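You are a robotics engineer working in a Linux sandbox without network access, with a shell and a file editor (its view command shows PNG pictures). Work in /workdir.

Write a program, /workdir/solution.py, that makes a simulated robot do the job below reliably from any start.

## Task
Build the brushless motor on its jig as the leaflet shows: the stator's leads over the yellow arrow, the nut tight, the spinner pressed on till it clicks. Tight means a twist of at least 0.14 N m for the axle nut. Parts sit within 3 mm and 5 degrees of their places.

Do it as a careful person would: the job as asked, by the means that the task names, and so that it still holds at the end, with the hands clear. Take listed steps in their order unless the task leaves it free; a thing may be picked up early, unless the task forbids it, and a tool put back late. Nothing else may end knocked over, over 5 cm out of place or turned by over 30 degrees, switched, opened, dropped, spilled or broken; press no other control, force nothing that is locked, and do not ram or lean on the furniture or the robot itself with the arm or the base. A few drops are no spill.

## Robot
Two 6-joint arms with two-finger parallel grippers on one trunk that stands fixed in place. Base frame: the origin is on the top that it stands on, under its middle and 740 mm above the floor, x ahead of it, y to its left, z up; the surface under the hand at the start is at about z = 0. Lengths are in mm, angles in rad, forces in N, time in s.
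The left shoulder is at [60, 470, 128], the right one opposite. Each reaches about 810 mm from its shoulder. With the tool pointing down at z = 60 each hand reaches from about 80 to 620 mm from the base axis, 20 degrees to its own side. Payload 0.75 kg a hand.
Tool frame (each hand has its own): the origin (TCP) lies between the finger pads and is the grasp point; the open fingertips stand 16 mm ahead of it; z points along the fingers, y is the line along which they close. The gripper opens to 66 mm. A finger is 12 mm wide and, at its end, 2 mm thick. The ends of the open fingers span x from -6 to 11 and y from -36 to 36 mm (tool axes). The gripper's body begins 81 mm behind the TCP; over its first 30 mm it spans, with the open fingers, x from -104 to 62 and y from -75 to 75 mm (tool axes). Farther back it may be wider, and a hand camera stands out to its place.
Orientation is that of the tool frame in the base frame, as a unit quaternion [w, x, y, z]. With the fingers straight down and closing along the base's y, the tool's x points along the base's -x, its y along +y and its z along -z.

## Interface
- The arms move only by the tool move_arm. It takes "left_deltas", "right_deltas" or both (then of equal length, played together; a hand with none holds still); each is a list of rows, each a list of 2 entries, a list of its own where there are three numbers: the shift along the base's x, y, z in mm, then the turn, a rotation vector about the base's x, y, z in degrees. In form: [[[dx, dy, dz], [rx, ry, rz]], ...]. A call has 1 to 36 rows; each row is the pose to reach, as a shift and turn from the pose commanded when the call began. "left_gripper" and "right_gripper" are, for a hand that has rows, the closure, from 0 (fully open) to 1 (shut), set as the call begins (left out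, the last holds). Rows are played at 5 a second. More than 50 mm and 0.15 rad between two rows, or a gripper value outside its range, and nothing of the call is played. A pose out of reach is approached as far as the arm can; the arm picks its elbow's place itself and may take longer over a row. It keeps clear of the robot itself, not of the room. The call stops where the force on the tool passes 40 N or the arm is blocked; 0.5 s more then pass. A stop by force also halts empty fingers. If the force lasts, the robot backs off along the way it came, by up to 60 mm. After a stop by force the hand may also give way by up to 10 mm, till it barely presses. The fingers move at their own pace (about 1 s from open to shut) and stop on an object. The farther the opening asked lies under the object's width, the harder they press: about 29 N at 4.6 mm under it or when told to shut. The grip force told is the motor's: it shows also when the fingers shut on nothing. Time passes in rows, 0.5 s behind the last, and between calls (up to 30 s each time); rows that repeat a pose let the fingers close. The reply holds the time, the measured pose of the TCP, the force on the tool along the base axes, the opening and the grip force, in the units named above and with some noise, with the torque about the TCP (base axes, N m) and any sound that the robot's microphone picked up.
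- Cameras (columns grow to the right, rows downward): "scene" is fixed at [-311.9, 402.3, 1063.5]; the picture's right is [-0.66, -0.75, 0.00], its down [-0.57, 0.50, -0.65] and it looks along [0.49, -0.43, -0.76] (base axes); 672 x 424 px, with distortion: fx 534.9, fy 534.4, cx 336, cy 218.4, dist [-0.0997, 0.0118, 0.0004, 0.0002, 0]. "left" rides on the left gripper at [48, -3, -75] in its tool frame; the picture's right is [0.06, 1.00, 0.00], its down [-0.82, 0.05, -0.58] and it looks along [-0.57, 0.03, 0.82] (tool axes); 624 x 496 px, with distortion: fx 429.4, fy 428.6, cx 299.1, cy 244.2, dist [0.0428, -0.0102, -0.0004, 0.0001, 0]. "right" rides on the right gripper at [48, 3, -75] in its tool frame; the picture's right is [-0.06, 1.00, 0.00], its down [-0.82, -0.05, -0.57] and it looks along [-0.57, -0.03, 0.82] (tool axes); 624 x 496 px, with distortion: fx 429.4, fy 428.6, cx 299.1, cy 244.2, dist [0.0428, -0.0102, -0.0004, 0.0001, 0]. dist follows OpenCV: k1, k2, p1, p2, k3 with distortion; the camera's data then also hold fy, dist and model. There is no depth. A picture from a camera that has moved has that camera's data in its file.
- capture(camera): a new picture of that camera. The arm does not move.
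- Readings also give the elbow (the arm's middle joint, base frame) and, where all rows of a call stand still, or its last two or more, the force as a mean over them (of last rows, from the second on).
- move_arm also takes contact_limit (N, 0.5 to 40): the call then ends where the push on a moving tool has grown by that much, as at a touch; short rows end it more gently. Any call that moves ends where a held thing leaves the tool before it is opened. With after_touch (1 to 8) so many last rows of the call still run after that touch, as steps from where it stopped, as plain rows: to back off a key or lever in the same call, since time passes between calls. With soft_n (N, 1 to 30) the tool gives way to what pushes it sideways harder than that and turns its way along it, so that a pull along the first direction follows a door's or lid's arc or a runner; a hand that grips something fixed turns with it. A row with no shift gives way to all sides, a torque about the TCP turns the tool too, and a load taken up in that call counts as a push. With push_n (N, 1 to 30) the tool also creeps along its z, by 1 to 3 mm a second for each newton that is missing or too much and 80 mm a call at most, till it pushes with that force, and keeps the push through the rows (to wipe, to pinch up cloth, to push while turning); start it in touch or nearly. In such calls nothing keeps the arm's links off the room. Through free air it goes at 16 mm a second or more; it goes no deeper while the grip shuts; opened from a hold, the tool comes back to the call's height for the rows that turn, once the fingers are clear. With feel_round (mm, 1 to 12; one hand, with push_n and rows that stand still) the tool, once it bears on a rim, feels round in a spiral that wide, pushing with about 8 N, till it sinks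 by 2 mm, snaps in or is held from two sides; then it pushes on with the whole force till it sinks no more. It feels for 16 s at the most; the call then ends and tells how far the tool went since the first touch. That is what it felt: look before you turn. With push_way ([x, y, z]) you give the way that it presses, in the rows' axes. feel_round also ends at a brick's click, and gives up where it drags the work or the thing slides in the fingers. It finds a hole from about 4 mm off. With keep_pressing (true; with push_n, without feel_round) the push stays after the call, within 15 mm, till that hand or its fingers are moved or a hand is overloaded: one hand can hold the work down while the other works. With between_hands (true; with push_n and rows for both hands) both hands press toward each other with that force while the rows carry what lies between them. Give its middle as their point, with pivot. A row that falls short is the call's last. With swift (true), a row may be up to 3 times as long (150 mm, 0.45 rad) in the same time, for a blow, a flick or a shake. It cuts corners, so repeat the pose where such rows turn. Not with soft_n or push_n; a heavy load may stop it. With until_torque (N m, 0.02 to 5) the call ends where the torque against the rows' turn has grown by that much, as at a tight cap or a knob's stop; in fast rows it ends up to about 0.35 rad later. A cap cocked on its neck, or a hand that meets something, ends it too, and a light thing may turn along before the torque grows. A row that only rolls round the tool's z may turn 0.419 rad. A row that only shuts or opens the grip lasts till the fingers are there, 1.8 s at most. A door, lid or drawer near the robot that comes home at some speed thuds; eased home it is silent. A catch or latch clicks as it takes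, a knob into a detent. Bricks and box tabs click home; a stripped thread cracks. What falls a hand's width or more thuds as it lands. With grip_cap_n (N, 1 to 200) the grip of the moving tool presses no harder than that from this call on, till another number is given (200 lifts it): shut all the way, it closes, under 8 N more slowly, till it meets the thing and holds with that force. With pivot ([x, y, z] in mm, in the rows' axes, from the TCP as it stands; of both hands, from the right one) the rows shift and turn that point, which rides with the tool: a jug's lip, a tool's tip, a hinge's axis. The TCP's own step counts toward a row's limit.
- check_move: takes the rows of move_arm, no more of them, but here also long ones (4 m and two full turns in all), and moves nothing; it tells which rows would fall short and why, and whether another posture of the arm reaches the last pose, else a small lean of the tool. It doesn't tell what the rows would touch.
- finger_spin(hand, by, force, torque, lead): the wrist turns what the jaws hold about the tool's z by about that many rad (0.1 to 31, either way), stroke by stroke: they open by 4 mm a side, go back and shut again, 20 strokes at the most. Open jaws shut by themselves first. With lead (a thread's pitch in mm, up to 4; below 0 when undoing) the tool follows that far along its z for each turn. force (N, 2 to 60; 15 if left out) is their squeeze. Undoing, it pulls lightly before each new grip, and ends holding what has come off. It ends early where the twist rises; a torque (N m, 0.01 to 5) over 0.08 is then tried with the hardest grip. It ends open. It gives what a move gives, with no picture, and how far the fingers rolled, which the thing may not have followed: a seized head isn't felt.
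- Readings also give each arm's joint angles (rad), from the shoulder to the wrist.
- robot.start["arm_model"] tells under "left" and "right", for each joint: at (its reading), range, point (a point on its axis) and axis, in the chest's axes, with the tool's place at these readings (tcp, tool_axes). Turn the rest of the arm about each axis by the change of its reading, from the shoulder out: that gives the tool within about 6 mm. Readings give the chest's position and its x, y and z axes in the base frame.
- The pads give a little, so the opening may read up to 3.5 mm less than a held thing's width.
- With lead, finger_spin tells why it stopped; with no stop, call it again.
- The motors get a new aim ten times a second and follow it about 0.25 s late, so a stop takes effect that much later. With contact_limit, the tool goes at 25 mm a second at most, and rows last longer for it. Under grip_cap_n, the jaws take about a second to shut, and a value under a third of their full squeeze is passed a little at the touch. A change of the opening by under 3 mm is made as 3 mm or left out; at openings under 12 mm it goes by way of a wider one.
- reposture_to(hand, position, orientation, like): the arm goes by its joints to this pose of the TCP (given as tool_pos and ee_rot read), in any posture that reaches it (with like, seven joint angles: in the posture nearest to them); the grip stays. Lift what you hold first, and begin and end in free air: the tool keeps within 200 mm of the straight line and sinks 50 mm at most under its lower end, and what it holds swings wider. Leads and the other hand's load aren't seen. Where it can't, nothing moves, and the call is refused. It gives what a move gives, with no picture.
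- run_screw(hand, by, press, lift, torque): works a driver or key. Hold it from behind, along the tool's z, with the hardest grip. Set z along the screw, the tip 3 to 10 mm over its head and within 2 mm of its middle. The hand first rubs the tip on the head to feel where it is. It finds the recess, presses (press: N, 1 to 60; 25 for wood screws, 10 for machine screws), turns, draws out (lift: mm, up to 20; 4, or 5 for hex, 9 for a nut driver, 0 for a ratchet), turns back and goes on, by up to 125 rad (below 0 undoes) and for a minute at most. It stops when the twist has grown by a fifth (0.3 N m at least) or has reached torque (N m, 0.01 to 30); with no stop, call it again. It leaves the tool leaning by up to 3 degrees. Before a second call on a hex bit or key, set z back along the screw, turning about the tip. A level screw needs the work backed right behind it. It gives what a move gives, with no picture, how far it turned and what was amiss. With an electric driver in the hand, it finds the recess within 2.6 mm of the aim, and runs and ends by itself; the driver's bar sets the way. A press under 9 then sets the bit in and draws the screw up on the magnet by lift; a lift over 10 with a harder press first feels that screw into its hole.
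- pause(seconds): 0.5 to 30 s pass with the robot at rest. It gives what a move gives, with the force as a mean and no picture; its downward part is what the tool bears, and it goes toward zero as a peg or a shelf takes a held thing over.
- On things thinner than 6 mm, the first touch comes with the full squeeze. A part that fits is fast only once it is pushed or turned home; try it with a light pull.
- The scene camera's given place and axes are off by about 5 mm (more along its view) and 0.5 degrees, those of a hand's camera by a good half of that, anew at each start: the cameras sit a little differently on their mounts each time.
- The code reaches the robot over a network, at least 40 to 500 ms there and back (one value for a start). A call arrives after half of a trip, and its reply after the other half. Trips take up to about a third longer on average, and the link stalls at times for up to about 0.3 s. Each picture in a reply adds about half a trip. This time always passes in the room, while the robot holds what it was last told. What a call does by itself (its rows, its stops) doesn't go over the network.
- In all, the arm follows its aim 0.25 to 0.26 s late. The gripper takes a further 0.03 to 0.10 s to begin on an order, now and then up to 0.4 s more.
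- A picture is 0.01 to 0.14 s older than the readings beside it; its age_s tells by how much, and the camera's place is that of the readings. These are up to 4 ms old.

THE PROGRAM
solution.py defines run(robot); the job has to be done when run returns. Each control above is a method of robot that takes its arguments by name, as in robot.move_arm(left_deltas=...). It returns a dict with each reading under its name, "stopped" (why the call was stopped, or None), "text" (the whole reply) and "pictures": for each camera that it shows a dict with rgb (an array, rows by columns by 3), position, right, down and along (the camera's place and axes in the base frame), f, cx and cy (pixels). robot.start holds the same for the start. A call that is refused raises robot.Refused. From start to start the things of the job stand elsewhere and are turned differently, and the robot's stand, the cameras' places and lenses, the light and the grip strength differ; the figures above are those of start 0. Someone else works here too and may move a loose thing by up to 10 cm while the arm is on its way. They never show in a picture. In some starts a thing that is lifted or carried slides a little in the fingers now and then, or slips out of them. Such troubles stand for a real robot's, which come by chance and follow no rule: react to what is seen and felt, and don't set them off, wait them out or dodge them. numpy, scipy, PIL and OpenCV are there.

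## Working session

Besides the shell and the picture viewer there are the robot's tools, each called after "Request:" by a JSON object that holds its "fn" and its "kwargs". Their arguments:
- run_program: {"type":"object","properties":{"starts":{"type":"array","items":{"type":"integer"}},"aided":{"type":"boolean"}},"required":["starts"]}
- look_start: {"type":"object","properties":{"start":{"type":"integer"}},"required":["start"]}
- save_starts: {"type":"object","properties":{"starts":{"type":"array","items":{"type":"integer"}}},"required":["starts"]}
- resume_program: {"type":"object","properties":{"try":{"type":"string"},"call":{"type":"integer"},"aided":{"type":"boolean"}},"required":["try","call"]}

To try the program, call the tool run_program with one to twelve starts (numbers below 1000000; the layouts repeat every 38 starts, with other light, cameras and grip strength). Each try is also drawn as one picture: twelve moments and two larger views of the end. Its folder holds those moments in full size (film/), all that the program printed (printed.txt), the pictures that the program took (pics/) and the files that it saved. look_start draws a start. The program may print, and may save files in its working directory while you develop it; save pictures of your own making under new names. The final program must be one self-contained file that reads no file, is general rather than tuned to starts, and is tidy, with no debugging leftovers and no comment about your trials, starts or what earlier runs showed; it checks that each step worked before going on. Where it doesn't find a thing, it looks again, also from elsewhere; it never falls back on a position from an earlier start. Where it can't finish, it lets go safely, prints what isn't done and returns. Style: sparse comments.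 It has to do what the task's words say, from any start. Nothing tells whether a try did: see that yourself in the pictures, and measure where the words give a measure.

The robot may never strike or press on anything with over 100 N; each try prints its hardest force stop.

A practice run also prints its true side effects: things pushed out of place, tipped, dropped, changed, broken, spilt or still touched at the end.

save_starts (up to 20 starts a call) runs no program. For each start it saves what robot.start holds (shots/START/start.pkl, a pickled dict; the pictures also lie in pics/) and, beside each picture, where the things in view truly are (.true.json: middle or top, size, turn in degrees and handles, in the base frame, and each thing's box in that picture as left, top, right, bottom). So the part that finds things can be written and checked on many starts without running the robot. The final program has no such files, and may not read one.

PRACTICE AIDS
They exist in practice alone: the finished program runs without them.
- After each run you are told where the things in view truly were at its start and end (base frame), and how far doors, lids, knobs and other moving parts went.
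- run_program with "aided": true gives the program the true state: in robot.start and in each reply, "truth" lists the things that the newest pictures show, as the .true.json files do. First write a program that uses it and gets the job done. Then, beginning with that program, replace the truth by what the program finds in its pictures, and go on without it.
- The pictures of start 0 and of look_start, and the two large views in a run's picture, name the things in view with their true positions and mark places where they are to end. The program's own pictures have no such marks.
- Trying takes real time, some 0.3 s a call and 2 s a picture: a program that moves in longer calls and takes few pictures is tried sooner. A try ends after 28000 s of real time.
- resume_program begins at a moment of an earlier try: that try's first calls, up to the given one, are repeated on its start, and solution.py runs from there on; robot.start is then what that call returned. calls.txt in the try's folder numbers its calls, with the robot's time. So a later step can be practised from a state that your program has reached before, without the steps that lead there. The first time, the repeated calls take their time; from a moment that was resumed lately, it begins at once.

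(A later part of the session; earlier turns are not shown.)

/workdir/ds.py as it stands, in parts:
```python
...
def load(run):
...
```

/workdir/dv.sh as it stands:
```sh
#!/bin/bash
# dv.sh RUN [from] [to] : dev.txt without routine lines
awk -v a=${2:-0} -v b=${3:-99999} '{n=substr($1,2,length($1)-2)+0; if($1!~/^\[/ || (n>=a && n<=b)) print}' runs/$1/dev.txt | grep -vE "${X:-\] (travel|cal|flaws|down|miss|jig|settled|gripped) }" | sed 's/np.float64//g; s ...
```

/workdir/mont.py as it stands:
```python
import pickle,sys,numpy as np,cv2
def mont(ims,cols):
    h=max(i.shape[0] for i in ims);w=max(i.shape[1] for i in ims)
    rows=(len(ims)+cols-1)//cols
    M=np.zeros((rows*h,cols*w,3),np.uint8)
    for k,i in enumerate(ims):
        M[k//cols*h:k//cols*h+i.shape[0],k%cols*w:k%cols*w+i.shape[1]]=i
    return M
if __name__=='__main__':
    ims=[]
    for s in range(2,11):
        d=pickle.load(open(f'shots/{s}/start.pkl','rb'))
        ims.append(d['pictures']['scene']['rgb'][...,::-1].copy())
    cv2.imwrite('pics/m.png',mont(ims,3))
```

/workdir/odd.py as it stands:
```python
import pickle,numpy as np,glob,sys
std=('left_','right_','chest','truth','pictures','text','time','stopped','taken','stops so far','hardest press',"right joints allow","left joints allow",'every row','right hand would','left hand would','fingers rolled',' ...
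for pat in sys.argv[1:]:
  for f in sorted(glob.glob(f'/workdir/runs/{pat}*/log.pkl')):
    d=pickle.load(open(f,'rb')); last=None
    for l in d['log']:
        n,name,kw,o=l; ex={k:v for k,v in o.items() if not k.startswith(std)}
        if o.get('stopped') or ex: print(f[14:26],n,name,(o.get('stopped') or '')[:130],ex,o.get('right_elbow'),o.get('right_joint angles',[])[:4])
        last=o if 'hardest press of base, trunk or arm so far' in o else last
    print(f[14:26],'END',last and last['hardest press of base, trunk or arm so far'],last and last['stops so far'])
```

Request:
{"fn": "run_program", "kwargs": {"starts": [70,77,85,72,58,73,41,43], "aided": true}}

```text
start 70: the program ran to its end; ended at 653 s after 515 calls; force stops 0; side effects: none; picture: runs/022_start70/film.png
truly, at the start (base frame, mm): wound stator middle [463.0, -73.0, 9.0], turned 164.0 degrees; ball bearing middle [294.0, 93.0, 23.0], turned -85.0 degrees; ball bearing middle [303.0, -12.0, 23.0], turned -85.0 degrees; brass spacer middle [397.0, -4.0, 24.0], turned -85.0 degrees; rotor bell middle [215.0, -164.0, 21.0], turned -147.0 degrees; axle collar middle [227.0, -295.0, 22.0], turned -86.0 degrees; axle nut middle [299.0, -395.0, 19.0], turned 140.0 degrees; spinner cap middle [111.0, -266.0, 19.0], turned -171.0 degrees; stator parts board middle [354.0, 42.0, 17.0], turned -85.0 degrees; motor jig middle [330.0, -150.0, 43.0], turned -90.0 degrees; rotor parts board middle [285.0, -335.0, 17.0], turned -86.0 degrees; motor leaflet middle [617.0, -159.0, 133.0], turned -90.0 degrees
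truly, at the end (base frame, mm): wound stator middle [319.0, -150.0, 34.0], turned -90.0 degrees; ball bearing middle [330.0, -150.0, 47.0], turned -101.0 degrees; ball bearing middle [330.0, -150.0, 64.0], turned -102.0 degrees; brass spacer middle [330.0, -150.0, 56.0], turned -80.0 degrees; rotor bell middle [330.0, -150.0, 50.0], turned -163.0 degrees; spinner cap middle [330.0, -150.0, 89.0], turned -80.0 degrees; rotor parts board middle [285.0, -335.0, 17.0], turned -86.0 degrees; motor jig middle [330.0, -150.0, 43.0], turned -90.0 degrees; motor leaflet middle [617.0, -159.0, 133.0], turned -90.0 degrees

start 77: the program ran to its end; ended at 797 s after 554 calls; force stops 0; side effects: none; picture: runs/022_start77/film.png
truly, at the start (base frame, mm): wound stator middle [109.0, 65.0, 9.0], turned -124.0 degrees; ball bearing middle [175.0, 86.0, 23.0], turned -60.0 degrees; ball bearing middle [228.0, -5.0, 23.0], turned -60.0 degrees; brass spacer middle [310.0, 42.0, 24.0], turned -60.0 degrees; rotor bell middle [317.0, -317.0, 33.0], turned -52.0 degrees; axle collar middle [266.0, -345.0, 22.0], turned -62.0 degrees; axle nut middle [456.0, -87.0, 7.0], turned -19.0 degrees; spinner cap middle [385.0, -423.0, 31.0], turned -63.0 degrees; stator parts board middle [250.0, 66.0, 17.0], turned -60.0 degrees; motor jig middle [330.0, -150.0, 43.0], turned -90.0 degrees; rotor parts board middle [335.0, -359.0, 17.0], turned -62.0 degrees; motor leaflet middle [610.0, -137.0, 133.0], turned -89.0 degrees
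truly, at the end (base frame, mm): wound stator middle [319.0, -151.0, 34.0], turned -88.0 degrees; brass spacer middle [330.0, -150.0, 56.0], turned -88.0 degrees; rotor bell middle [330.0, -150.0, 50.0], turned -39.0 degrees; axle nut middle [330.0, -150.0, 86.0], turned 162.0 degrees; spinner cap middle [330.0, -150.0, 89.0], turned -94.0 degrees; rotor parts board middle [335.0, -359.0, 17.0], turned -62.0 degrees; motor jig middle [330.0, -150.0, 43.0], turned -90.0 degrees; motor leaflet middle [610.0, -137.0, 133.0], turned -89.0 degrees

start 85: the program ran to its end; ended at 1763 s after 1187 calls; force stops 0; side effects: none; picture: runs/022_start85/film.png
truly, at the start (base frame, mm): wound stator middle [305.0, 150.0, 18.0], turned -77.0 degrees; ball bearing middle [251.0, 91.0, 23.0], turned -75.0 degrees; ball bearing middle [278.0, -11.0, 23.0], turned -75.0 degrees; brass spacer middle [370.0, 14.0, 24.0], turned -75.0 degrees; rotor bell middle [267.0, -388.0, 27.0], turned -77.0 degrees; axle collar middle [333.0, -338.0, 22.0], turned -93.0 degrees; axle nut middle [185.0, -106.0, 7.0], turned 37.0 degrees; spinner cap middle [460.0, -159.0, 19.0], turned 95.0 degrees; stator parts board middle [319.0, 52.0, 17.0], turned -75.0 degrees; motor jig middle [330.0, -150.0, 43.0], turned -90.0 degrees; rotor parts board middle [386.0, -385.0, 17.0], turned -93.0 degrees; motor leaflet middle [612.0, -136.0, 133.0], turned -92.0 degrees
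truly, at the end (base frame, mm): wound stator middle [319.0, -150.0, 34.0], turned -90.0 degrees; rotor bell middle [331.0, -150.0, 50.0], turned -32.0 degrees; axle collar middle [330.0, -150.0, 73.0], turned -63.0 degrees; axle nut middle [302.0, -101.0, 32.0], turned -4.0 degrees; spinner cap middle [460.0, -159.0, 19.0], turned 95.0 degrees; rotor parts board middle [386.0, -385.0, 17.0], turned -93.0 degrees; motor jig middle [330.0, -150.0, 43.0], turned -90.0 degrees; motor leaflet middle [612.0, -136.0, 133.0], turned -92.0 degrees
Stopped: the nut is nowhere to be seen. Not done: nut, spinner.

start 72: the program ran to its end; ended at 1008 s after 739 calls; force stops 0; side effects: dm foot was pushed out of place; picture: runs/022_start72/film.png
truly, at the start (base frame, mm): wound stator middle [285.0, 213.0, 9.0], turned -133.0 degrees; ball bearing middle [199.0, 142.0, 23.0], turned -88.0 degrees; ball bearing middle [203.0, 37.0, 23.0], turned -88.0 degrees; brass spacer middle [298.0, 41.0, 24.0], turned -88.0 degrees; rotor bell middle [249.0, -486.0, 21.0], turned 160.0 degrees; axle collar middle [249.0, -296.0, 22.0], turned -84.0 degrees; axle nut middle [317.0, -270.0, 19.0], turned 155.0 degrees; spinner cap middle [426.0, -354.0, 19.0], turned 92.0 degrees; rotor parts board middle [308.0, -336.0, 17.0], turned -84.0 degrees; motor jig middle [280.0, -150.0, 43.0], turned -90.0 degrees; motor leaflet middle [563.0, -143.0, 133.0], turned -89.0 degrees
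truly, at the end (base frame, mm): wound stator middle [302.0, -107.0, 34.0], turned -93.0 degrees; ball bearing middle [314.0, -108.0, 64.0], turned -109.0 degrees; brass spacer middle [314.0, -108.0, 56.0], turned -104.0 degrees; rotor bell middle [314.0, -108.0, 50.0], turned -143.0 degrees; spinner cap middle [314.0, -108.0, 89.0], turned 149.0 degrees; rotor parts board middle [308.0, -336.0, 17.0], turned -84.0 degrees; motor jig middle [313.0, -108.0, 43.0], turned -93.0 degrees; motor leaflet middle [563.0, -143.0, 133.0], turned -89.0 degrees; stator parts board middle [255.0, 88.0, 17.0], turned -87.0 degrees

start 58: the program ran to its end; ended at 744 s after 561 calls; force stops 0; side effects: none; picture: runs/022_start58/film.png
truly, at the start (base frame, mm): wound stator middle [103.0, 65.0, 9.0], turned 3.0 degrees; ball bearing middle [228.0, 129.0, 23.0], turned -98.0 degrees; ball bearing middle [214.0, 25.0, 23.0], turned -98.0 degrees; brass spacer middle [308.0, 11.0, 24.0], turned -98.0 degrees; rotor bell middle [328.0, -293.0, 33.0], turned 46.0 degrees; axle collar middle [255.0, -312.0, 22.0], turned -91.0 degrees; axle nut middle [354.0, -225.0, 7.0], turned -23.0 degrees; spinner cap middle [231.0, -391.0, 31.0], turned -154.0 degrees; stator parts board middle [275.0, 66.0, 17.0], turned -98.0 degrees; motor jig middle [230.0, -150.0, 43.0], turned -90.0 degrees; rotor parts board middle [309.0, -359.0, 17.0], turned -91.0 degrees; motor leaflet middle [519.0, -150.0, 133.0], turned -90.0 degrees
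truly, at the end (base frame, mm): wound stator middle [219.0, -149.0, 34.0], turned -92.0 degrees; brass spacer middle [230.0, -150.0, 56.0], turned -100.0 degrees; rotor bell middle [230.0, -150.0, 50.0], turned 77.0 degrees; spinner cap middle [230.0, -150.0, 89.0], turned 8.0 degrees; rotor parts board middle [309.0, -359.0, 17.0], turned -91.0 degrees; motor leaflet middle [519.0, -150.0, 133.0], turned -90.0 degrees; motor jig middle [230.0, -150.0, 43.0], turned -90.0 degrees

start 73: the program ran to its end; ended at 1105 s after 904 calls; force stops 1, the hardest at 40 N; side effects: dm foot was pushed out of place; picture: runs/022_start73/film.png
truly, at the start (base frame, mm): wound stator middle [416.0, 119.0, 21.0], turned -151.0 degrees; ball bearing middle [319.0, 160.0, 23.0], turned -125.0 degrees; ball bearing middle [259.0, 74.0, 23.0], turned -125.0 degrees; brass spacer middle [337.0, 20.0, 24.0], turned -125.0 degrees; rotor bell middle [235.0, -472.0, 27.0], turned -15.0 degrees; axle collar middle [272.0, -338.0, 22.0], turned -76.0 degrees; axle nut middle [241.0, -146.0, 7.0], turned -54.0 degrees; spinner cap middle [326.0, -433.0, 31.0], turned 19.0 degrees; stator parts board middle [333.0, 84.0, 17.0], turned -125.0 degrees; motor jig middle [330.0, -150.0, 43.0], turned -90.0 degrees; rotor parts board middle [336.0, -369.0, 17.0], turned -76.0 degrees; motor leaflet middle [600.0, -186.0, 133.0], turned -86.0 degrees
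truly, at the end (base frame, mm): wound stator middle [289.0, -84.0, 34.0], turned 72.0 degrees; ball bearing middle [300.0, -87.0, 47.0], turned -114.0 degrees; ball bearing middle [155.0, -402.0, 13.0], turned -115.0 degrees; brass spacer middle [300.0, -87.0, 56.0], turned -154.0 degrees; rotor bell middle [335.0, -156.0, 32.0], turned 19.0 degrees; axle collar middle [272.0, -338.0, 22.0], turned -76.0 degrees; axle nut middle [226.0, -140.0, 7.0], turned -35.0 degrees; spinner cap middle [326.0, -433.0, 31.0], turned 19.0 degrees; rotor parts board middle [336.0, -369.0, 17.0], turned -76.0 degrees; motor leaflet middle [600.0, -186.0, 133.0], turned -86.0 degrees; stator parts board middle [333.0, 87.0, 17.0], turned -125.0 degrees; motor jig middle [299.0, -87.0, 43.0], turned -105.0 degrees
Stopped: the rotor bell is nowhere to be seen. Not done: rotor bell, collar, nut, spinner.

start 41: the program ran to its end; ended at 654 s after 525 calls; force stops 0; side effects: none; picture: runs/022_start41/film.png
truly, at the start (base frame, mm): wound stator middle [226.0, 51.0, 9.0], turned 175.0 degrees; ball bearing middle [348.0, 119.0, 23.0], turned -106.0 degrees; ball bearing middle [320.0, 18.0, 23.0], turned -106.0 degrees; brass spacer middle [411.0, -8.0, 24.0], turned -106.0 degrees; rotor bell middle [278.0, -457.0, 27.0], turned -97.0 degrees; axle collar middle [296.0, -295.0, 22.0], turned -90.0 degrees; axle nut middle [241.0, -341.0, 7.0], turned 129.0 degrees; spinner cap middle [444.0, -183.0, 19.0], turned 147.0 degrees; rotor parts board middle [350.0, -340.0, 17.0], turned -90.0 degrees; motor jig middle [330.0, -150.0, 43.0], turned -90.0 degrees
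truly, at the end (base frame, mm): wound stator middle [321.0, -155.0, 34.0], turned -95.0 degrees; rotor bell middle [331.0, -156.0, 50.0], turned 20.0 degrees; spinner cap middle [331.0, -156.0, 90.0], turned 115.0 degrees; rotor parts board middle [351.0, -340.0, 17.0], turned -90.0 degrees; motor jig middle [331.0, -156.0, 43.0], turned -95.0 degrees; motor leaflet middle [619.0, -150.0, 133.0], turned -90.0 degrees

start 43: the program ran to its end; ended at 775 s after 548 calls; force stops 0; side effects: none; picture: runs/022_start43/film.png
truly, at the start (base frame, mm): wound stator middle [214.0, -98.0, 9.0], turned 148.0 degrees; ball bearing middle [320.0, 109.0, 23.0], turned -99.0 degrees; ball bearing middle [304.0, 5.0, 23.0], turned -99.0 degrees; brass spacer middle [398.0, -9.0, 24.0], turned -99.0 degrees; rotor bell middle [401.0, -254.0, 33.0], turned 178.0 degrees; axle collar middle [297.0, -292.0, 22.0], turned -93.0 degrees; axle nut middle [480.0, -422.0, 7.0], turned -97.0 degrees; spinner cap middle [209.0, -274.0, 19.0], turned 167.0 degrees; rotor parts board middle [349.0, -340.0, 17.0], turned -93.0 degrees; motor jig middle [330.0, -150.0, 43.0], turned -90.0 degrees
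truly, at the end (base frame, mm): wound stator middle [320.0, -152.0, 34.0], turned -92.0 degrees; rotor bell middle [331.0, -152.0, 50.0], turned -169.0 degrees; spinner cap middle [331.0, -152.0, 89.0], turned -113.0 degrees; rotor parts board middle [349.0, -340.0, 17.0], turned -93.0 degrees; motor jig middle [331.0, -152.0, 43.0], turned -92.0 degrees
```

```bash
cd /workdir; sort -k2 -n /tmp/mem.txt | tail -2; for r in 70 77 85 72 58 73 41 43; do echo "## $r"; grep -hE "TROUBLE|SOUND|wrench|time|=====" runs/022_start$r/dev.txt | cut -c1-200 | awk '/=====/{printf "%s%s ",$1,substr($3,1,3); next} {print ""; printf "   %s\n",$0}' | grep -v '^$'; done; python3 odd.py 022 | cut -c1-260 | grep -v "torque grew" | head -40
```

```text
## 70
[96]sta [147]low [187]spa [224]upp [259]rot [299]col [334]nut 
   [414] wrench 0.02 [0, 5, 9, 14, 20, 25] 23.8
[423]spi 
   [439] TROUBLE the spinner has turned in the hand
   [498] SOUND heard snap
   [515] time 1235.72 147.47
## 77
[96]sta 
   [107] TROUBLE the fingers met something beside the stator
[170]low [218]spa [254]upp [295]rot [336]col [376]nut 
   [471] wrench 0.05 [0, -1, 3, 5, -1, -7, -1, -6, 9, 9, 8, 14, 18, 16, 18, 29] 23.2
[480]spi 
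   [538] SOUND heard snap
   [554] time 1393.73 137.98
## 85
[96]sta 
   [156] TROUBLE the stator is not where it was
[276]low [322]spa [364]upp [404]rot [447]col [481]nut 
   [489] TROUBLE the nut is not where it was
   [499] TROUBLE the nut is not where it was
   [512] TROUBLE the fingers met something beside the nut
   [530] TROUBLE the fingers met something beside the nut
   [544] TROUBLE the fingers met something beside the nut
   [560] TROUBLE the fingers met something beside the nut
   [596] TROUBLE the nut has come off the axle
   [731] wrench 0.03 [0, -1, -2, -4, -6, -1, -2, -2, -6, 0, -2, 0, -2, -2, -2, -4, -2, 2, -2, -4, -2, -2, -1, -4, -2, -2, -2, -4] 23.8
   [775] wrench 0.02 [0, 0, 3, -2, -4, 2, -1, 2, 1, -3, 0, 1, -7, -1, -2, -3, -2, 0, 0, 3, -1, 0, 0, 0, -1, -1, -1, 3] 24.1
   [782] TROUBLE the nut does not get tight
   [839] TROUBLE the nut has come off the axle
   [1187] time 2364.91 253.15
## 72
[96]sta 
   [159] TROUBLE the stator slipped out of the hand
[244]low [290]spa [330]upp [366]rot [426]col [467]nut 
   [550] TROUBLE the nut has come off the axle
   [607] wrench 0.03 [0, 8, 19, 20, 18, 22, 19, 19, 15, 18, 20, 17, 16, 13, 19, 3, 17, 9, 10, 10, 11, 2, 5, 2, -2, -4, -8, -1, -4, -6, 6, 4, 7, 8, 7, 17, 20, 20, 22] 23.0
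[616]spi 
   [722] SOUND heard snap
   [739] time 1776.53 201.79
## 58
[90]sta [195]low [232]spa [268]upp [303]rot [341]col [376]nut 
   [457] wrench 0.05 [0, 1, 13, 24, 21] 23.6
[466]spi 
   [544] SOUND heard snap
   [561] time 1284.24 137.39
## 73
[96]sta 
   [164] TROUBLE the stator slipped out of the hand
[244]low [291]spa [332]upp [374]rot 
   [457] TROUBLE the rotor bell does not go down the axle
   [561] TROUBLE the rotor bell does not go down the axle
   [715] TROUBLE the rotor bell cannot be lined up with the axle
   [904] time 1817.04 215.43
## 41
[96]sta [151]low [191]spa [231]upp [267]rot [315]col [351]nut 
   [438] wrench 0.03 [0, 5, 16, 22, 27] 23.8
[447]spi 
   [488] SOUND heard snap
   [525] time 1203.25 125.42
## 43
[96]sta [147]low [185]spa [223]upp [274]rot [316]col [355]nut 
   [363] TROUBLE the nut is not where it was
   [465] wrench 0.04 [0, 4, 8, 20, 18, 24] 23.6
   [474] wrench 0.04 [0, 8, 16, 20, 23] 23.6
[483]spi 
   [531] SOUND heard snap
   [548] time 1404.94 154.52
022_start41/ 488 move_arm  {'heard': 'snap'} [156.0, -237.9, 301.9] [1.18, 0.768, 0.0, 1.244]
022_start41/ END None None
022_start43/ 1 move_arm  {'head pan, tilt': [-0.204, 1.051]} [29.1, -479.1, 432.1] [0.281, -0.302, 0.0, 1.719]
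022_start43/ 3 move_arm  {'head pan, tilt': [-0.204, 1.051]} [29.1, -479.1, 432.1] [0.281, -0.302, 0.0, 1.719]
022_start43/ 4 move_arm  {'head pan, tilt': [-0.204, 1.051]} [29.1, -479.1, 432.1] [0.279, -0.302, 0.0, 1.719]
022_start43/ 6 move_arm  {'head pan, tilt': [-0.204, 1.051]} [36.1, -471.9, 433.0] [0.075, -0.274, 0.0, 1.78]
022_start43/ 9 move_arm  {'head pan, tilt': [-0.204, 1.051]} [83.0, -442.1, 432.0] [0.88, -0.077, 0.0, 1.6]
022_start43/ 12 move_arm  {'head pan, tilt': [-0.204, 1.051]} [175.0, -342.0, 381.1] [0.84, 0.401, 0.0, 1.253]
022_start43/ 15 move_arm  {'head pan, tilt': [-0.204, 1.051]} [149.9, -399.1, 410.9] [0.665, 0.188, 0.0, 1.621]
022_start43/ 18 move_arm  {'head pan, tilt': [-0.204, 1.051]} [152.9, -367.1, 401.2] [0.84, 0.276, 0.0, 1.459]
022_start43/ 21 move_arm  {'head pan, tilt': [-0.204, 1.051]} [97.9, -428.1, 429.1] [0.831, -0.009, 0.0, 1.88]
022_start43/ 24 move_arm  {'head pan, tilt': [-0.204, 1.051]} [109.9, -385.9, 417.9] [1.035, 0.129, 0.0, 1.691]
022_start43/ 27 move_arm  {'head pan, tilt': [-0.204, 1.051]} [139.8, -372.1, 406.1] [0.887, 0.232, 0.0, 1.518]
022_start43/ 30 move_arm  {'head pan, tilt': [-0.204, 1.051]} [136.9, -384.1, 411.0] [0.84, 0.194, 0.0, 1.381]
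022_start43/ 33 move_arm  {'head pan, tilt': [-0.204, 1.051]} [56.9, -471.0, 433.9] [0.473, -0.206, 0.0, 2.199]
022_start43/ 36 move_arm  {'head pan, tilt': [-0.204, 1.051]} [-52.2, -502.0, 410.8] [0.278, -0.585, 0.0, 2.15]
022_start43/ 37 move_arm  {'head pan, tilt': [-0.204, 1.051]} [-86.8, -501.1, 394.2] [0.209, -0.71, 0.0, 2.133]
022_start43/ 40 move_arm  {'head pan, tilt': [-0.204, 1.051]} [-73.0, -423.0, 399.0] [-0.337, -0.675, 0.0, 2.213]
022_start43/ 41 move_arm  {'head pan, tilt': [-0.204, 1.051]} [-55.1, -395.8, 401.0] [-0.572, -0.66, 0.0, 2.244]
022_start43/ 44 move_arm  {'head pan, tilt': [-0.204, 1.051]} [49.1, -508.0, 431.1] [1.288, -0.325, 0.0, 1.834]
022_start43/ 47 move_arm  {'head pan, tilt': [-0.204, 1.051]} [98.9, -379.1, 416.9] [1.162, 0.134, 0.0, 1.384]
022_start43/ 50 move_arm  {'head pan, tilt': [-0.204, 1.051]} [164.0, -301.9, 360.8] [1.016, 0.506, 0.0, 1.103]
022_start43/ 53 move_arm  {'head pan, tilt': [-0.204, 1.051]} [116.1, -315.0, 385.9] [1.225, 0.372, 0.0, 1.171]
022_start43/ 56 move_arm  {'head pan, tilt': [-0.204, 1.051]} [137.9, -311.0, 378.0] [1.114, 0.421, 0.0, 0.89]
022_start43/ 59 move_arm  {'head pan, tilt': [-0.204, 1.051]} [66.8, -461.1, 433.8] [0.901, -0.159, 0.0, 1.67]
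022_start43/ 62 move_arm  {'head pan, tilt': [-0.204, 1.051]} [-34.0, -513.1, 416.1] [0.429, -0.541, 0.0, 1.988]
022_start43/ 65 move_arm  {'head pan, tilt': [-0.204, 1.051]} [-53.0, -447.0, 411.1] [-0.202, -0.585, 0.0, 2.016]
022_start43/ 68 move_arm  {'head pan, tilt': [-0.204, 1.051]} [-5.1, -454.0, 426.8] [-0.248, -0.415, 0.0, 1.965]
022_start43/ 71 move_arm  {'head pan, tilt': [-0.204, 1.051]} [90.1, -461.9, 432.0] [0.267, -0.093, 0.0, 1.606]
022_start43/ 74 move_arm  {'head pan, tilt': [-0.204, 1.051]} [153.2, -399.1, 411.1] [0.654, 0.195, 0.0, 1.244]
022_start43/ 77 move_arm  {'head pan, tilt': [-0.204, 1.051]} [158.0, -348.1, 391.1] [0.892, 0.342, 0.0, 1.082]
022_start43/ 80 move_arm  {'head pan, tilt': [-0.204, 1.051]} [176.1, -270.8, 330.1] [1.042, 0.654, 0.0, 0.682]
022_start43/ 83 move_arm  {'head pan, tilt': [-0.204, 1.051]} [198.9, -302.1, 343.0] [0.881, 0.597, 0.0, 0.97]
022_start43/ 86 move_arm  {'head pan, tilt': [-0.204, 1.051]} [177.0, -366.8, 390.8] [0.726, 0.339, 0.0, 1.199]
022_start43/ 89 move_arm  {'head pan, tilt': [-0.204, 1.051]} [176.9, -406.0, 403.1] [0.501, 0.255, 0.0, 1.208]
022_start43/ 92 move_arm  {'head pan, tilt': [-0.204, 1.051]} [125.0, -458.0, 426.9] [0.187, 0.023, 0.0, 1.513]
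022_start43/ 95 move_arm  {'head pan, tilt': [-0.204, 1.051]} [117.0, -479.8, 428.1] [-0.178, -0.005, 0.0, 1.553]
022_start43/ 97 move_arm  {'head pan, tilt': [-0.204, 1.051]} [114.1, -480.0, 429.0] [-0.178, -0.014, 0.0, 1.559]
022_start43/ 99 move_arm  {'head pan, tilt': [-0.204, 1.051]} [88.1, -403.9, 425.1] [1.164, 0.04, 0.0, 1.922]
022_start43/ 101 move_arm  {'head pan, tilt': [-0.204, 1.051]} [89.1, -403.0, 425.0] [1.162, 0.045, 0.0, 1.922]sort: cannot read: /tmp/mem.txt: No such file or directory
Traceback (most recent call last):
  File "/workdir/odd.py", line 8, in <module>
    if o.get('stopped') or ex: print(f[14:26],n,name,(o.get('stopped') or '')[:130],ex,o.get('right_elbow'),o.get('right_joint angles',[])[:4])
                               ~~~~~^^^^^^^^^^^^^^^^^^^^^^^^^^^^^^^^^^^^^^^^^^^^^^^^^^^^^^^^^^^^^^^^^^^^^^^^^^^^^^^^^^^^^^^^^^^^^^^^^^^^^^^^^^^
BrokenPipeError: [Errno 32] Broken pipe
```

```bash
cd /workdir && sed -i "s/std=('left_'/std=('head pan','left_'/" odd.py; python3 odd.py 022 | grep -v "torque grew" | grep -vE "snap|END" | cut -c1-220; X='\] (cal|flaws|find|found|board|leaflet|grasps) ' W=150 ./dv.sh 022_start72 96 244 | grep -vE "shift|^\[(10[0-9]|11[0-9])\] (travel|jig)" | head -120
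```

```text
022_start72/ 159 move_arm stopped in row 3 (right hand): the held thing left the tool; the commanded pose is now the measured one {} [154.1, -213.0, 265.9] [1.222, 0.908, 0.0, 0.609]
022_start73/ 164 move_arm stopped in row 7 (right hand): the held thing left the tool; the commanded pose is now the measured one {} [124.9, -306.1, 377.9] [1.194, 0.419, 0.0, 1.353]
022_start73/ 700 move_arm  {'right hand out of reach, approached as far as the arm can': "row 1 (row 1: the arm can't take that pose from this posture; short by 11.0 mm and 0.035 rad)"} [93.8, -427.1, 429.0] [0.899, -0.0
022_start73/ 718 move_arm stopped in row 14 (right hand): the force on the tool passed its limit at 40 N (the readings are from after the stop); the command {} [114.2, -347.9, 403.2] [1.159, 0.257, 0.0, 1.686]
[96] ===== stator
[101] locate stator 78 0.93 [-1.7  1.0  0.2 -0.2  0.1  0.2] truth [3.4 0.2 1.5] T1/0
[120] travel left [302.9 200.8  60.0] 14 True [-0.0 -0.8  2.1] None
[121] take stator 85 1.0 [ 2.4  1.3 -4.0  1.0  1.0  0.1] truth [ 0.8  1.1 -2.7] T1/0
[123] take stator 88 1.0 [ 0.1 -0.1  0.8  0.1 -0.3 -0.1] truth [ 0.8  1.2 -1.8] T1/0
[126] settled True [ 0.3  0.6 -0.3  0.6 -0.6  0.3] [-2.7  2.8 -3.1]
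[127] gripped 44.6 32.6 [-0.5  0.9 -0.8  0.7 -0.8  0.3] [-2.4  1.6  0.4]
[129] hold stator 44.6 78 0.96 [-0.9 -0.5  0.2 -0.2 -0.1 -0.2] truth [ 0.6  1.2 -2. ] T1/0
[131] travel left [260.6  64.9  65.1] 11 True [ 0.7  1.5 -2.9] None
[132] down 20.04 True [ 0.1 -0.7 19.4 -0.1 -0.4  0.5] [-0.1  0.7  2.4] 44.6 None
[133] down 13.04 True [-1.5 -0.5 13.5 -0.3  0.1  0.3] [ 0.9 -1.5  2.6] 44.6 None
[134] down 6.04 True [-0.2 -0.3  6.2 -0.1  0.1  0.4] [-0.1 -1.0  2.4] 44.6 None
[135] down 2.54 True [-0.5 -0.5  2.3 -0.0  0.0  0.0] [ 1.0 -0.1  2.4] 44.6 None
[136] down -0.96 True [-0.3 -0.6 -0.2 -0.1  0.0  0.1] [ 2.3 -1.1  1.9] 44.6 None
[137] down -4.46 True [-0.4 -0.6 -1.0 -0.2 -0.0  0.4] [ 0.0 -0.4 10.8] 44.6 None
[142] travel left [330.0 450.0 260.0] 21 True [-0.7  1.1  3.5] None
[145] travel right [247.5  29.2 120.7] 24 True [-3.7  0.2 -3.6] None
[146] locate stator 86 1.0 [-1.8 -0.8  1.1 -0.1 -0.2 -0.1] truth [1.7 0.2 0.1] T0/0
[149] travel right [266.1  66.9  70.6] 15 True [ 2.3 -2.4  0.9] None
[150] take stator 74 1.0 [-0.4  1.5 -0.5  0.2  0.8 -0.1] truth [ 0.9 -1.  -0.4] T1/0
[152] take stator 82 0.99 [ 0.3 -0.2  0.5 -0.5  0.3  0.1] truth [ 0.7 -0.7  0. ] T1/0
[154] settled True [-0.6 -0.2  0.6  0.4  0.8  0.1] [ -5.3 -11.5  -2.3]
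[155] gripped 44.4 33.0 [-0.9  0.8 -0.7  0.2  0.7  0.4] [-2.9 -5.7 -0.5]
[157] hold stator 44.4 74 0.96 [ 0.1 -0.7 -0.0  0.0  0.1  0.3] truth [ 0.9 -0.3  0.4] T1/0
[159] TROUBLE the stator slipped out of the hand
[163] travel right [ 287.0 -194.2  117.8] 17 True [ 2.5  3.2 14.7] None
[164] jig 114 0.99 [ 0.3  0.1 -0.5  0.1  0.2 -0.0]
[166] travel right [ 250.1 -210.4   94.4] 7 True [-1.8  1.3  8.3] None
[167] jig 79 0.81 [ 0.2  0.8 -0.1 -0.2  0.0 -0.1]
[167] inspect stator 18 0.15 [  2.4   6.5  21.6  17.7  23.1 -10.9] truth [  20.  -226.2   29.4] T29/0
[169] travel right [ 234.3 -136.7  107.6] 14 True [ 3.8  4.0 -1.0] None
[170] jig 93 0.89 [-0.7 -0.9 -0.1  0.0  0.1  0.2]
[170] inspect stator 34 0.18 [  2.6   6.6   2.5   8.2 -45.3   2.4] truth [  31.  -230.1   20.9] T46/0
[173] travel right [188.2 -70.1 258.3] 19 True [ 4.1  4.3 -3.1] None
[176] travel right [295.9 -18.9 210.4] 11 True [ 3.5 -4.2 -5.8] None
[179] travel right [262.2 -29.9 210.4] 11 True [-0.2  0.5 -0.4] None
[182] travel right [293.9 -64.2 258.3] 5 True [ 2.6  4.8 -0.2] None
[185] travel right [250.5  28.8 122.3] 7 True [-5.1 -0.9  1.0] None
[186] locate stator 91 1.0 [-0.5 -0.0 -0.6 -0.2  0.2  0.2] truth [ 2.5  1.1 -0. ] T0/0
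[189] travel right [264.3  64.5  71.2] 5 True [-0.1 -6.8 -3.0] None
[190] take stator 81 0.99 [-0.3  0.2 -0.1 -0.0 -0.6  0.1] truth [2.7 0.6 0.1] T1/0
[192] take stator 73 0.94 [-0.1 -0.0  0.1 -0.2 -0.1  0.0] truth [2.7 0.5 0.2] T1/0
[194] settled True [-0.5  0.4  0.4 -0.2 -0.3 -0.3] [-3.3 -8.3 -3.2]
[195] gripped 45.2 33.4 [-0.8 -0.2 -1.6 -0.1 -0.4 -0.5] [1.5 6.0 0.6]
[197] hold stator 45.2 67 0.94 [ 0.2 -0.6 -0.2  0.1 -0.2  0.4] truth [ 2.9 -0.7  0.8] T0/1
[199] travel right [ 289.6 -149.9  125.3] 11 True [-1.3 -1.0  3.3] None
[200] hold stator 45.2 66 0.9 [-0.3  0.2 -1.3  0.0  0.5 -4.1] truth [ 0.6 -0.1 -0.5] T1/2
[200] jig 54 1.0 [ 0.8  0.8 -1.1  0.1 -0.0 -0.0]
[200] miss [ 1.9  2.6 12.8  0.9  1.2 -3.9]
[207] hold stator 45.2 70 0.96 [ 0.1 -0.0 -0.1  0.2 -0.1  0.1] truth [ 0.4  0.1 -0.3] T0/1
[207] jig 51 0.96 [ 0.1 -0.2 -0.9  0.2 -0.1 -0.0]
[207] miss [ 0.3  0.3 -0.4  0.1  0.1  0.1]
[208] down 57.25 True [-0.2 -1.0 57.9 -0.1 -0.0  0.2] [1.0 2.2 2.8] 45.2 None
[209] down 50.25 True [ 0.0 -0.3 51.3  0.0  0.1 -0.2] [0.5 1.5 2.1] 45.2 None
[210] down 43.25 True [ 0.2 -0.7 43.1 -0.0 -0.0 -0.2] [1.9 1.0 1.7] 45.2 None
[211] down 36.25 True [ 0.3  0.3 35.8  0.1 -0.1 -0.2] [0.5 1.7 1.8] 45.2 None
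[212] down 29.25 True [ 0.5  0.9 30.0  0.1  0.1 -0.3] [1.3 0.3 3.1] 45.2 None
[213] down 22.25 True [ 0.8 -0.1 21.8  0.0 -0.1  0.3] [0.6 1.8 2.5] 45.2 None
[214] down 22.1 True [-0.2  0.8 21.5  0.2  0.0  0.1] [-1.3 -0.8 -3.5] 45.2 None
[215] hold stator 45.2 57 0.78 [-0.1  0.0  0.1 -0.3  0.1 -0.1] truth [ 0.   0.5 -0.6] T0/1
[215] jig 44 0.85 [-0.0  0.1 -1.1  0.1  0.0  0.1]
[215] miss [-0.4  1.1  1.1 -0.2  0.4 -0.1]
[220] hold stator 45.2 58 0.79 [-0.0  0.0  0.0  0.0 -0.1  0.1] truth [0.6 0.7 0.3] T1/1
[220] jig 49 0.84 [ 0.1 -0.0 -1.1  0.1  0.0  0.1]
[220] miss [ 0.3 -0.2 -0.1 -0.5  0.1  0.3]
[221] down 18.04 True [-0.1  0.8 17.9  0.2 -0.1 -0.4] [-4.1 -5.7 -0.2] 45.2 None
[222] down 15.04 True [-0.8 -0.4 17.7 -0.2  0.1  0.4] [3.3 2.3 7.9] 45.2 None
[223] hold stator 45.2 59 0.81 [-0.1  0.1  0.2 -0.1  0.0 -0.1] truth [0.9 0.4 0.3] T1/1
[223] jig 43 0.8 [-0.1 -0.1 -1.0  0.2 -0.0 -0.1]
[223] miss [-1.2 -0.1 -3.1 -0.3  0.1  0.5]
[225] hold stator 45.2 60 0.82 [ 0.3 -0.2 -0.3  0.1 -0.1  0.1] truth [-0.1 -0.  -0.5] T1/0
[225] jig 49 0.82 [-0.0  0.1 -1.1  0.1  0.0  0.1]
[225] miss [ 0.8 -0.5  1.1 -0.9 -0.2 -0.4]
[227] hold stator 45.2 60 0.82 [-0.1  0.0  0.1 -0.1  0.1 -0.0] truth [ 1.   0.1 -0.4] T1/1
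[227] jig 49 0.84 [ 0.1  0.0 -0.9  0.1  0.1  0.0]
[227] miss [-0.2  0.2  1.1 -0.9  0.3  0.3]
[228] down 19.21 True [ 0.9  1.0 18.5  0.1  0.3 -0.2] [-4.3 -5.3 -2.2] 45.2 None
[229] down 16.21 True [ 0.9  0.1 16.1  0.0 -0.3 -0.1] [-4.4 -6.1  0.9] 45.2 None
[230] down 13.21 True [ 0.4  0.3 12.6  0.2  0.2  0.4] [2.2 1.0 2.6] 45.2 None
[231] down 10.21 True [ 0.6  0.5  9.8  0.1 -0.1 -0.3] [0.4 0.7 1.7] 45.2 None
[232] down 7.21 True [ 0.8  0.3  7.6 -0.1 -0.2  0.2] [0.7 1.2 2.3] 45.2 None
[233] down 4.21 True [ 0.4  0.3  4.9 -0.1 -0.1 -0.2] [2.1 2.2 3.0] 45.2 None
[234] down 1.21 True [ 0.5  0.3  1.7 -0.0 -0.1  0.1] [0.4 0.6 2.5] 45.2 None
[235] down -1 True [ 0.2  0.7  0.1  0.2  0.1 -0.2] [-2.2 -4.0  6.8] 45.2 None
[240] travel right [ 287.8 -193.6  117.8] 10 True [-0.8  0.7  1.0] None
[241] jig 95 0.86 [-0.5 -0.3 -0.6  0.2  0.1 -0.2]
[243] travel right [ 250.1 -210.2   94.4] 7 True [-3.2  1.1  4.9] None
[244] jig 74 0.78 [-0.0  0.4 -0.3 -0.2  0.0 -0.1]
[244] inspect stator 150 1.0 [ 0.2 -0.1 -0.3 -0.7  0.4 -0.4] truth [0.  0.8 0. ] T1/0
[244] ===== lower bearing
```

View /workdir/runs/022_start72/film.png

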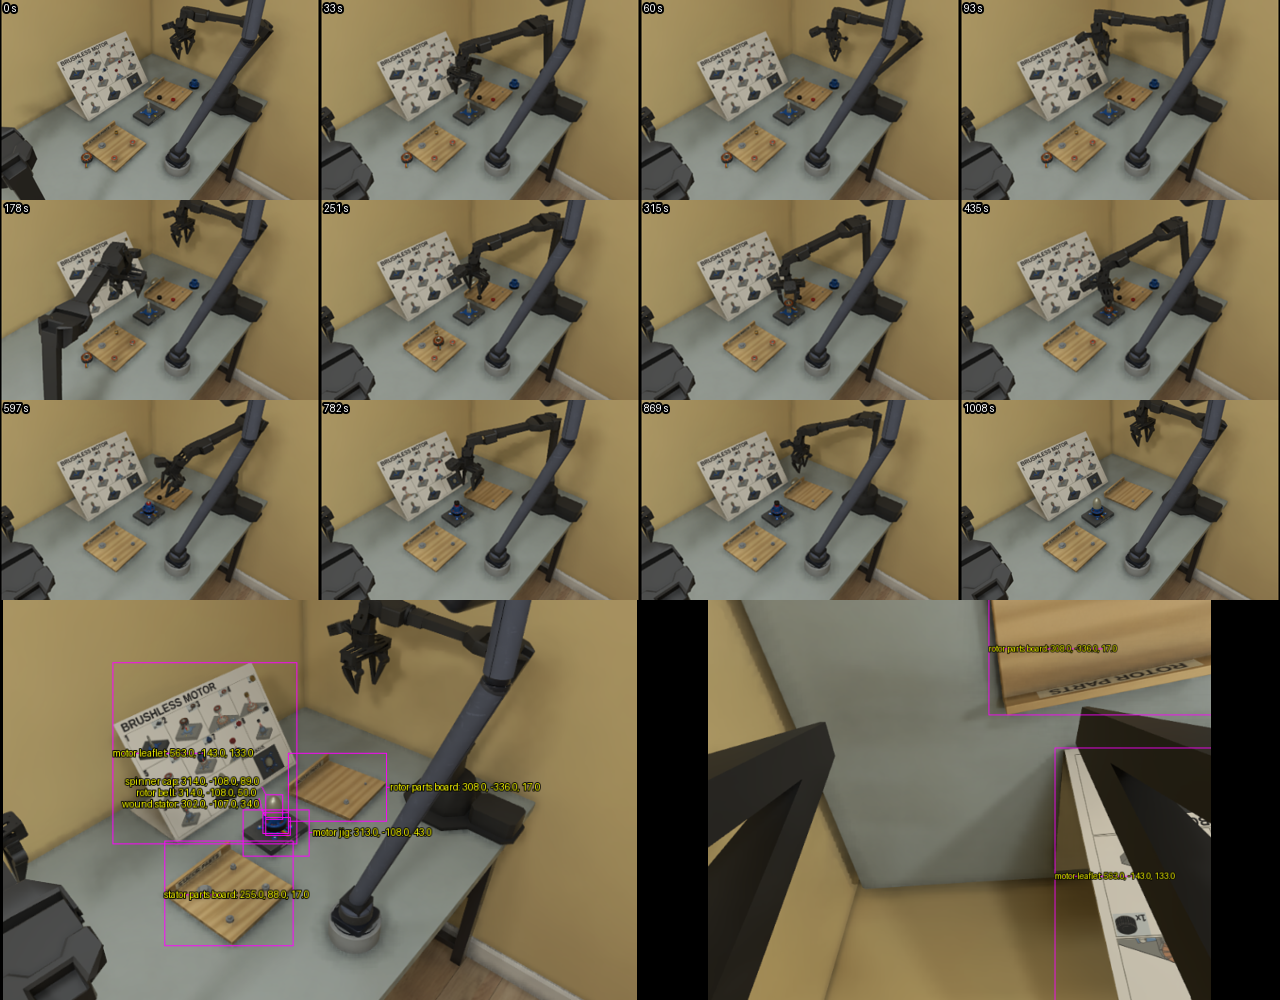

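```bash
cd /workdir && X='\] (cal|flaws|find|found|board|leaflet|grasps|down|miss|take|settled) ' W=175 ./dv.sh 022_start72 467 612 | sed 's/stopped in row/row/; s/(right hand): the//' | head -80
```

```text
[467] jig 56 0.88 [ 0.4  0.6 -0.9 -0.2  0.0 -0.1]
[467] inspect collar 61 0.95 [-0.3 -0.1  0.5 -0.3  0.0  0.0] truth [0.3 0.6 0.9] T0/0
[467] ===== nut
[470] travel right [ 296.2 -296.2  120.1] 7 True [ 2.7 -2.4 -4.8] None
[471] locate nut 39 0.95 [-0.5 -1.8 -1.0  0.1  0.1  0.0] truth [-1.6 -0.6 -0.7] T0/0
[474] travel right [ 328.1 -272.4   67.0] 3 True [ 0.4 -3.8 -2.2] None
[479] gripped 23.8 33.5 [-0.3  0.5  0.6  0.6  0.2  0.1] [1.8 1.0 0.5]
[481] hold nut 23.8 25 0.89 [ 0.0  0.3 -0.5 -0.2  0.1 -0.0] truth [-1.1 -1.1  0.1] T1/1
[483] travel right [ 291.7 -150.3  118.9] 8 True [ 1.1 -0.1 -5.4] None
[484] hold nut 23.8 23 0.82 [-0.0  0.1 -0.0 -0.0  0.1 -0.0] truth [ 0.1 -0.2 -0.5] T1/1
[484] jig 44 0.98 [-0.4 -1.2 -0.9  0.1  0.1  0.1]
[487] hold nut 23.8 22 0.79 [ 0.0 -0.0 -0.0 -0.2  0.1  0.0] truth [ 0.2 -1.  -0.2] T0/0
[487] jig 45 0.98 [-0.1 -0.0 -0.8  0.1  0.1 -0.0]
[491] stroke False 0.1 2.74 84.48 0.02 [-4.4 -5.1  7.0] 23.2 None [ -1.4   0.9 101.6]
[495] jig 46 0.96 [-0.6  1.2 -1.0  0.1  0.0 -0.1]
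[504] nut grip 24.4 14.7 [-0.0  0.3 -0.7 -0.0 -0.2 -0.2] [-1.5 -1.0  0.2]
[506] stroke False -2.78 2.68 83.39 0.01 [-2.4 -5.3 -3.4] 24.2 None [ -0.5  -1.5 104.7]
[510] jig 49 1.0 [ 0.2  0.1 -0.9  0.2  0.1  0.1]
[514] nut grip 23.8 15.4 [ 0.8  0.2 -1.0  0.1  0.3  0.8] [ 1.3 -0.1  0.4]
[516] stroke False -2.68 2.74 82.31 0.01 [-2.7 -5.6 -2.2] 23.2 None [ -0.8  -0.4 103.0]
[520] jig 49 0.94 [-0.2  0.1 -0.9  0.1 -0.0 -0.0]
[523] nut grip 24.4 15.4 [-0.3  0.1 -0.4 -0.3 -1.1  0.2] [-3.4 -5.8 -0.3]
[525] stroke False -2.69 2.74 81.23 0.06 [-3.2 -6.1 -0.4] 24.2 None [ -0.6  -1.2 100.1]
[529] jig 45 0.96 [ 0.1  0.2 -0.8  0.1  0.0 -0.0]
[531] nut grip 24.2 15.3 [ 0.2  0.4  1.2 -0.2 -0.3  0.4] [1.6 2.7 3.4]
[533] stroke False -2.68 2.74 80.15 0.07 [-3.2 -5.7  0.5] 23.4 None [-0.6 -1.6 97.8]
[537] jig 46 0.98 [-0.0 -0.5 -1.0  0.2  0.0  0.0]
[540] nut grip 24.4 15.3 [-0.9 -0.0  0.7 -0.1 -0.0  0.3] [0.9 1.6 0.7]
[542] stroke True -2.69 2.71 79.08 0.27 [ 2.0 -0.3 -1.1] 20.4 None [  1.9  -0.4 100.0]
[546] jig 49 0.86 [ 25.0  19.8  -0.7   0.0  -0.1 -10.0]
[550] nut grip 0.0 26.0 [ 0.7 -2.8 -1.6  0.8  0.4 -0.4] [-2.3 -1.0  0.5]
[550] TROUBLE the nut has come off the axle
[555] travel right [ 310.7 -173.3  168.9] 23 True [-12.5  13.7   2.2] None
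[556] jig 86 0.91 [ 5.3 23.2 -0.3 -0.0  0.1  7.0]
[558] travel right [ 283.1 -167.5  145.5] 7 True [-9.7  7.0  4.3] None
[559] jig 45 0.87 [ 0.4 -0.0 -0.8 -0.1  0.0 -0.1]
[559] inspect nut 75 0.83 [-0.4 -0.1  1.3  0.2  0.0 -0.0] truth [1.1 0.2 0.8] T0/0
[561] travel right [ 325.0 -108.4  116.3] 6 True [-1.9  3.8 -5.8] None
[564] jig 55 0.93 [-1.1  0.1 -0.8  0.1 -0.0 -0.0]
[569] nut grip 23.8 33.1 [-0.4  0.0  0.0 -0.2 -0.2 -0.0] [ 4.0  6.3 -0.1]
[607] wrench 0.03 [0, 8, 19, 20, 18, 22, 19, 19, 15, 18, 20, 17, 16, 13, 19, 3, 17, 9, 10, 10, 11, 2, 5, 2, -2, -4, -8, -1, -4, -6, 6, 4, 7, 8, 7, 17, 20, 20, 22] 23.0
[612] travel right [ 319.6 -151.3  168.9] 19 True [-1.0  1.1  1.2] None
```

```bash
cd /workdir && python3 - <<'E'
import pickle
d=pickle.load(open('runs/022_start72/log.pkl','rb'))
for n,name,kw,o in d['log']:
    if 539<=n<=552 and name=='move_arm':
        t={t['name']:t for t in o.get('truth',[])}
        print(n,len(kw['right_deltas']),{k:v for k,v in kw.items() if 'deltas' not in k},o['right_tool_pos'],o['right_joint angles'][6],o['right_wrist_force'],o['right_moment'][2],o['right_width'],o['right_grasp_force'],[(t[k]['centre'],t[k].get('turn',t[k].get('yaw'))) for k in ('motor jig','axle nut') if k in t],(o['stopped'] or '')[:40])
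E
python3 fv.py 3 0.7 022_start72:537 022_start72:546 022_start72:556
```

```text
539 1 {} [279.7, -148.4, 98.7] -2.691 [2.2, 3.5, 0.2] -0.01 38.4 0.1 [([280.0, -150.0, 43.0], -90.0), ([280.0, -150.0, 87.0], -137.0)] 
540 2 {'right_gripper': 1.0, 'grip_cap_n': 17} [279.1, -148.9, 98.6] -2.691 [0.9, 1.6, 0.7] 0.07 24.4 15.3 [([280.0, -150.0, 43.0], -90.0), ([280.0, -150.0, 87.0], -137.0)] 
541 36 {'until_torque': 0.13} [278.8, -147.3, 98.0] 1.937 [4.5, 6.6, 0.3] 0.18 23.6 14.5 [([280.0, -150.0, 43.0], -90.0), ([280.0, -150.0, 86.0], -17.0)] 
542 6 {'until_torque': 0.13} [282.4, -148.8, 100.2] 2.712 [2.0, -0.3, -1.1] 0.27 20.4 15.7 [([282.0, -159.0, 43.0], -98.0), ([282.0, -159.0, 86.0], -32.0)] 
543 2 {'right_gripper': 0.4242424242424242} [282.5, -146.2, 99.4] 2.737 [4.2, 5.4, 1.3] -0.03 38.4 0.1 [([282.0, -159.0, 43.0], -98.0), ([282.0, -159.0, 86.0], -32.0)] 
544 36 {} [292.6, -163.2, 99.4] -1.909 [0.1, -13.1, -0.1] -0.19 37.2 0.1 [([305.0, -130.0, 43.0], -100.0), ([305.0, -130.0, 86.0], -34.0)] 
545 6 {} [305.1, -166.2, 100.1] -2.665 [8.4, -8.4, 1.1] -0.33 36.8 0.0 [([305.0, -130.0, 43.0], -100.0), ([305.0, -130.0, 86.0], -34.0)] 
547 10 {} [313.6, -145.2, 100.5] -2.621 [-5.1, -20.1, 4.1] 0.06 36.6 0.1 [([312.0, -110.0, 43.0], -94.0), ([312.0, -110.0, 86.0], -27.0)] 
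548 1 {} [314.8, -142.8, 100.3] -2.637 [0.6, -15.9, 7.9] 0.01 36.0 0.0 [([313.0, -108.0, 43.0], -93.0), ([313.0, -108.0, 86.0], -26.0)] 
549 1 {} [314.7, -142.5, 100.2] -2.639 [0.6, -18.9, 12.2] 0.02 35.6 0.1 [([313.0, -108.0, 43.0], -93.0), ([313.0, -108.0, 86.0], -26.0)] 
550 2 {'right_gripper': 1.0, 'grip_cap_n': 200} [300.8, -127.2, 99.7] -2.646 [-2.3, -1.0, 0.5] -0.01 0.0 26.0 [([313.0, -108.0, 43.0], -93.0), ([313.0, -108.0, 86.0], -26.0)] 
551 2 {'right_gripper': 0.8181818181818181} [302.2, -129.9, 99.6] -2.641 [-5.9, -19.1, 1.1] -0.01 10.4 0.0 [([313.0, -108.0, 43.0], -93.0), ([313.0, -108.0, 86.0], -26.0)] 
552 6 {} [288.1, -116.0, 134.3] -2.641 [0.2, 0.1, -5.8] -0.01 12.0 0.1 [([313.0, -108.0, 43.0], -93.0), ([313.0, -108.0, 86.0], -26.0)] 
```

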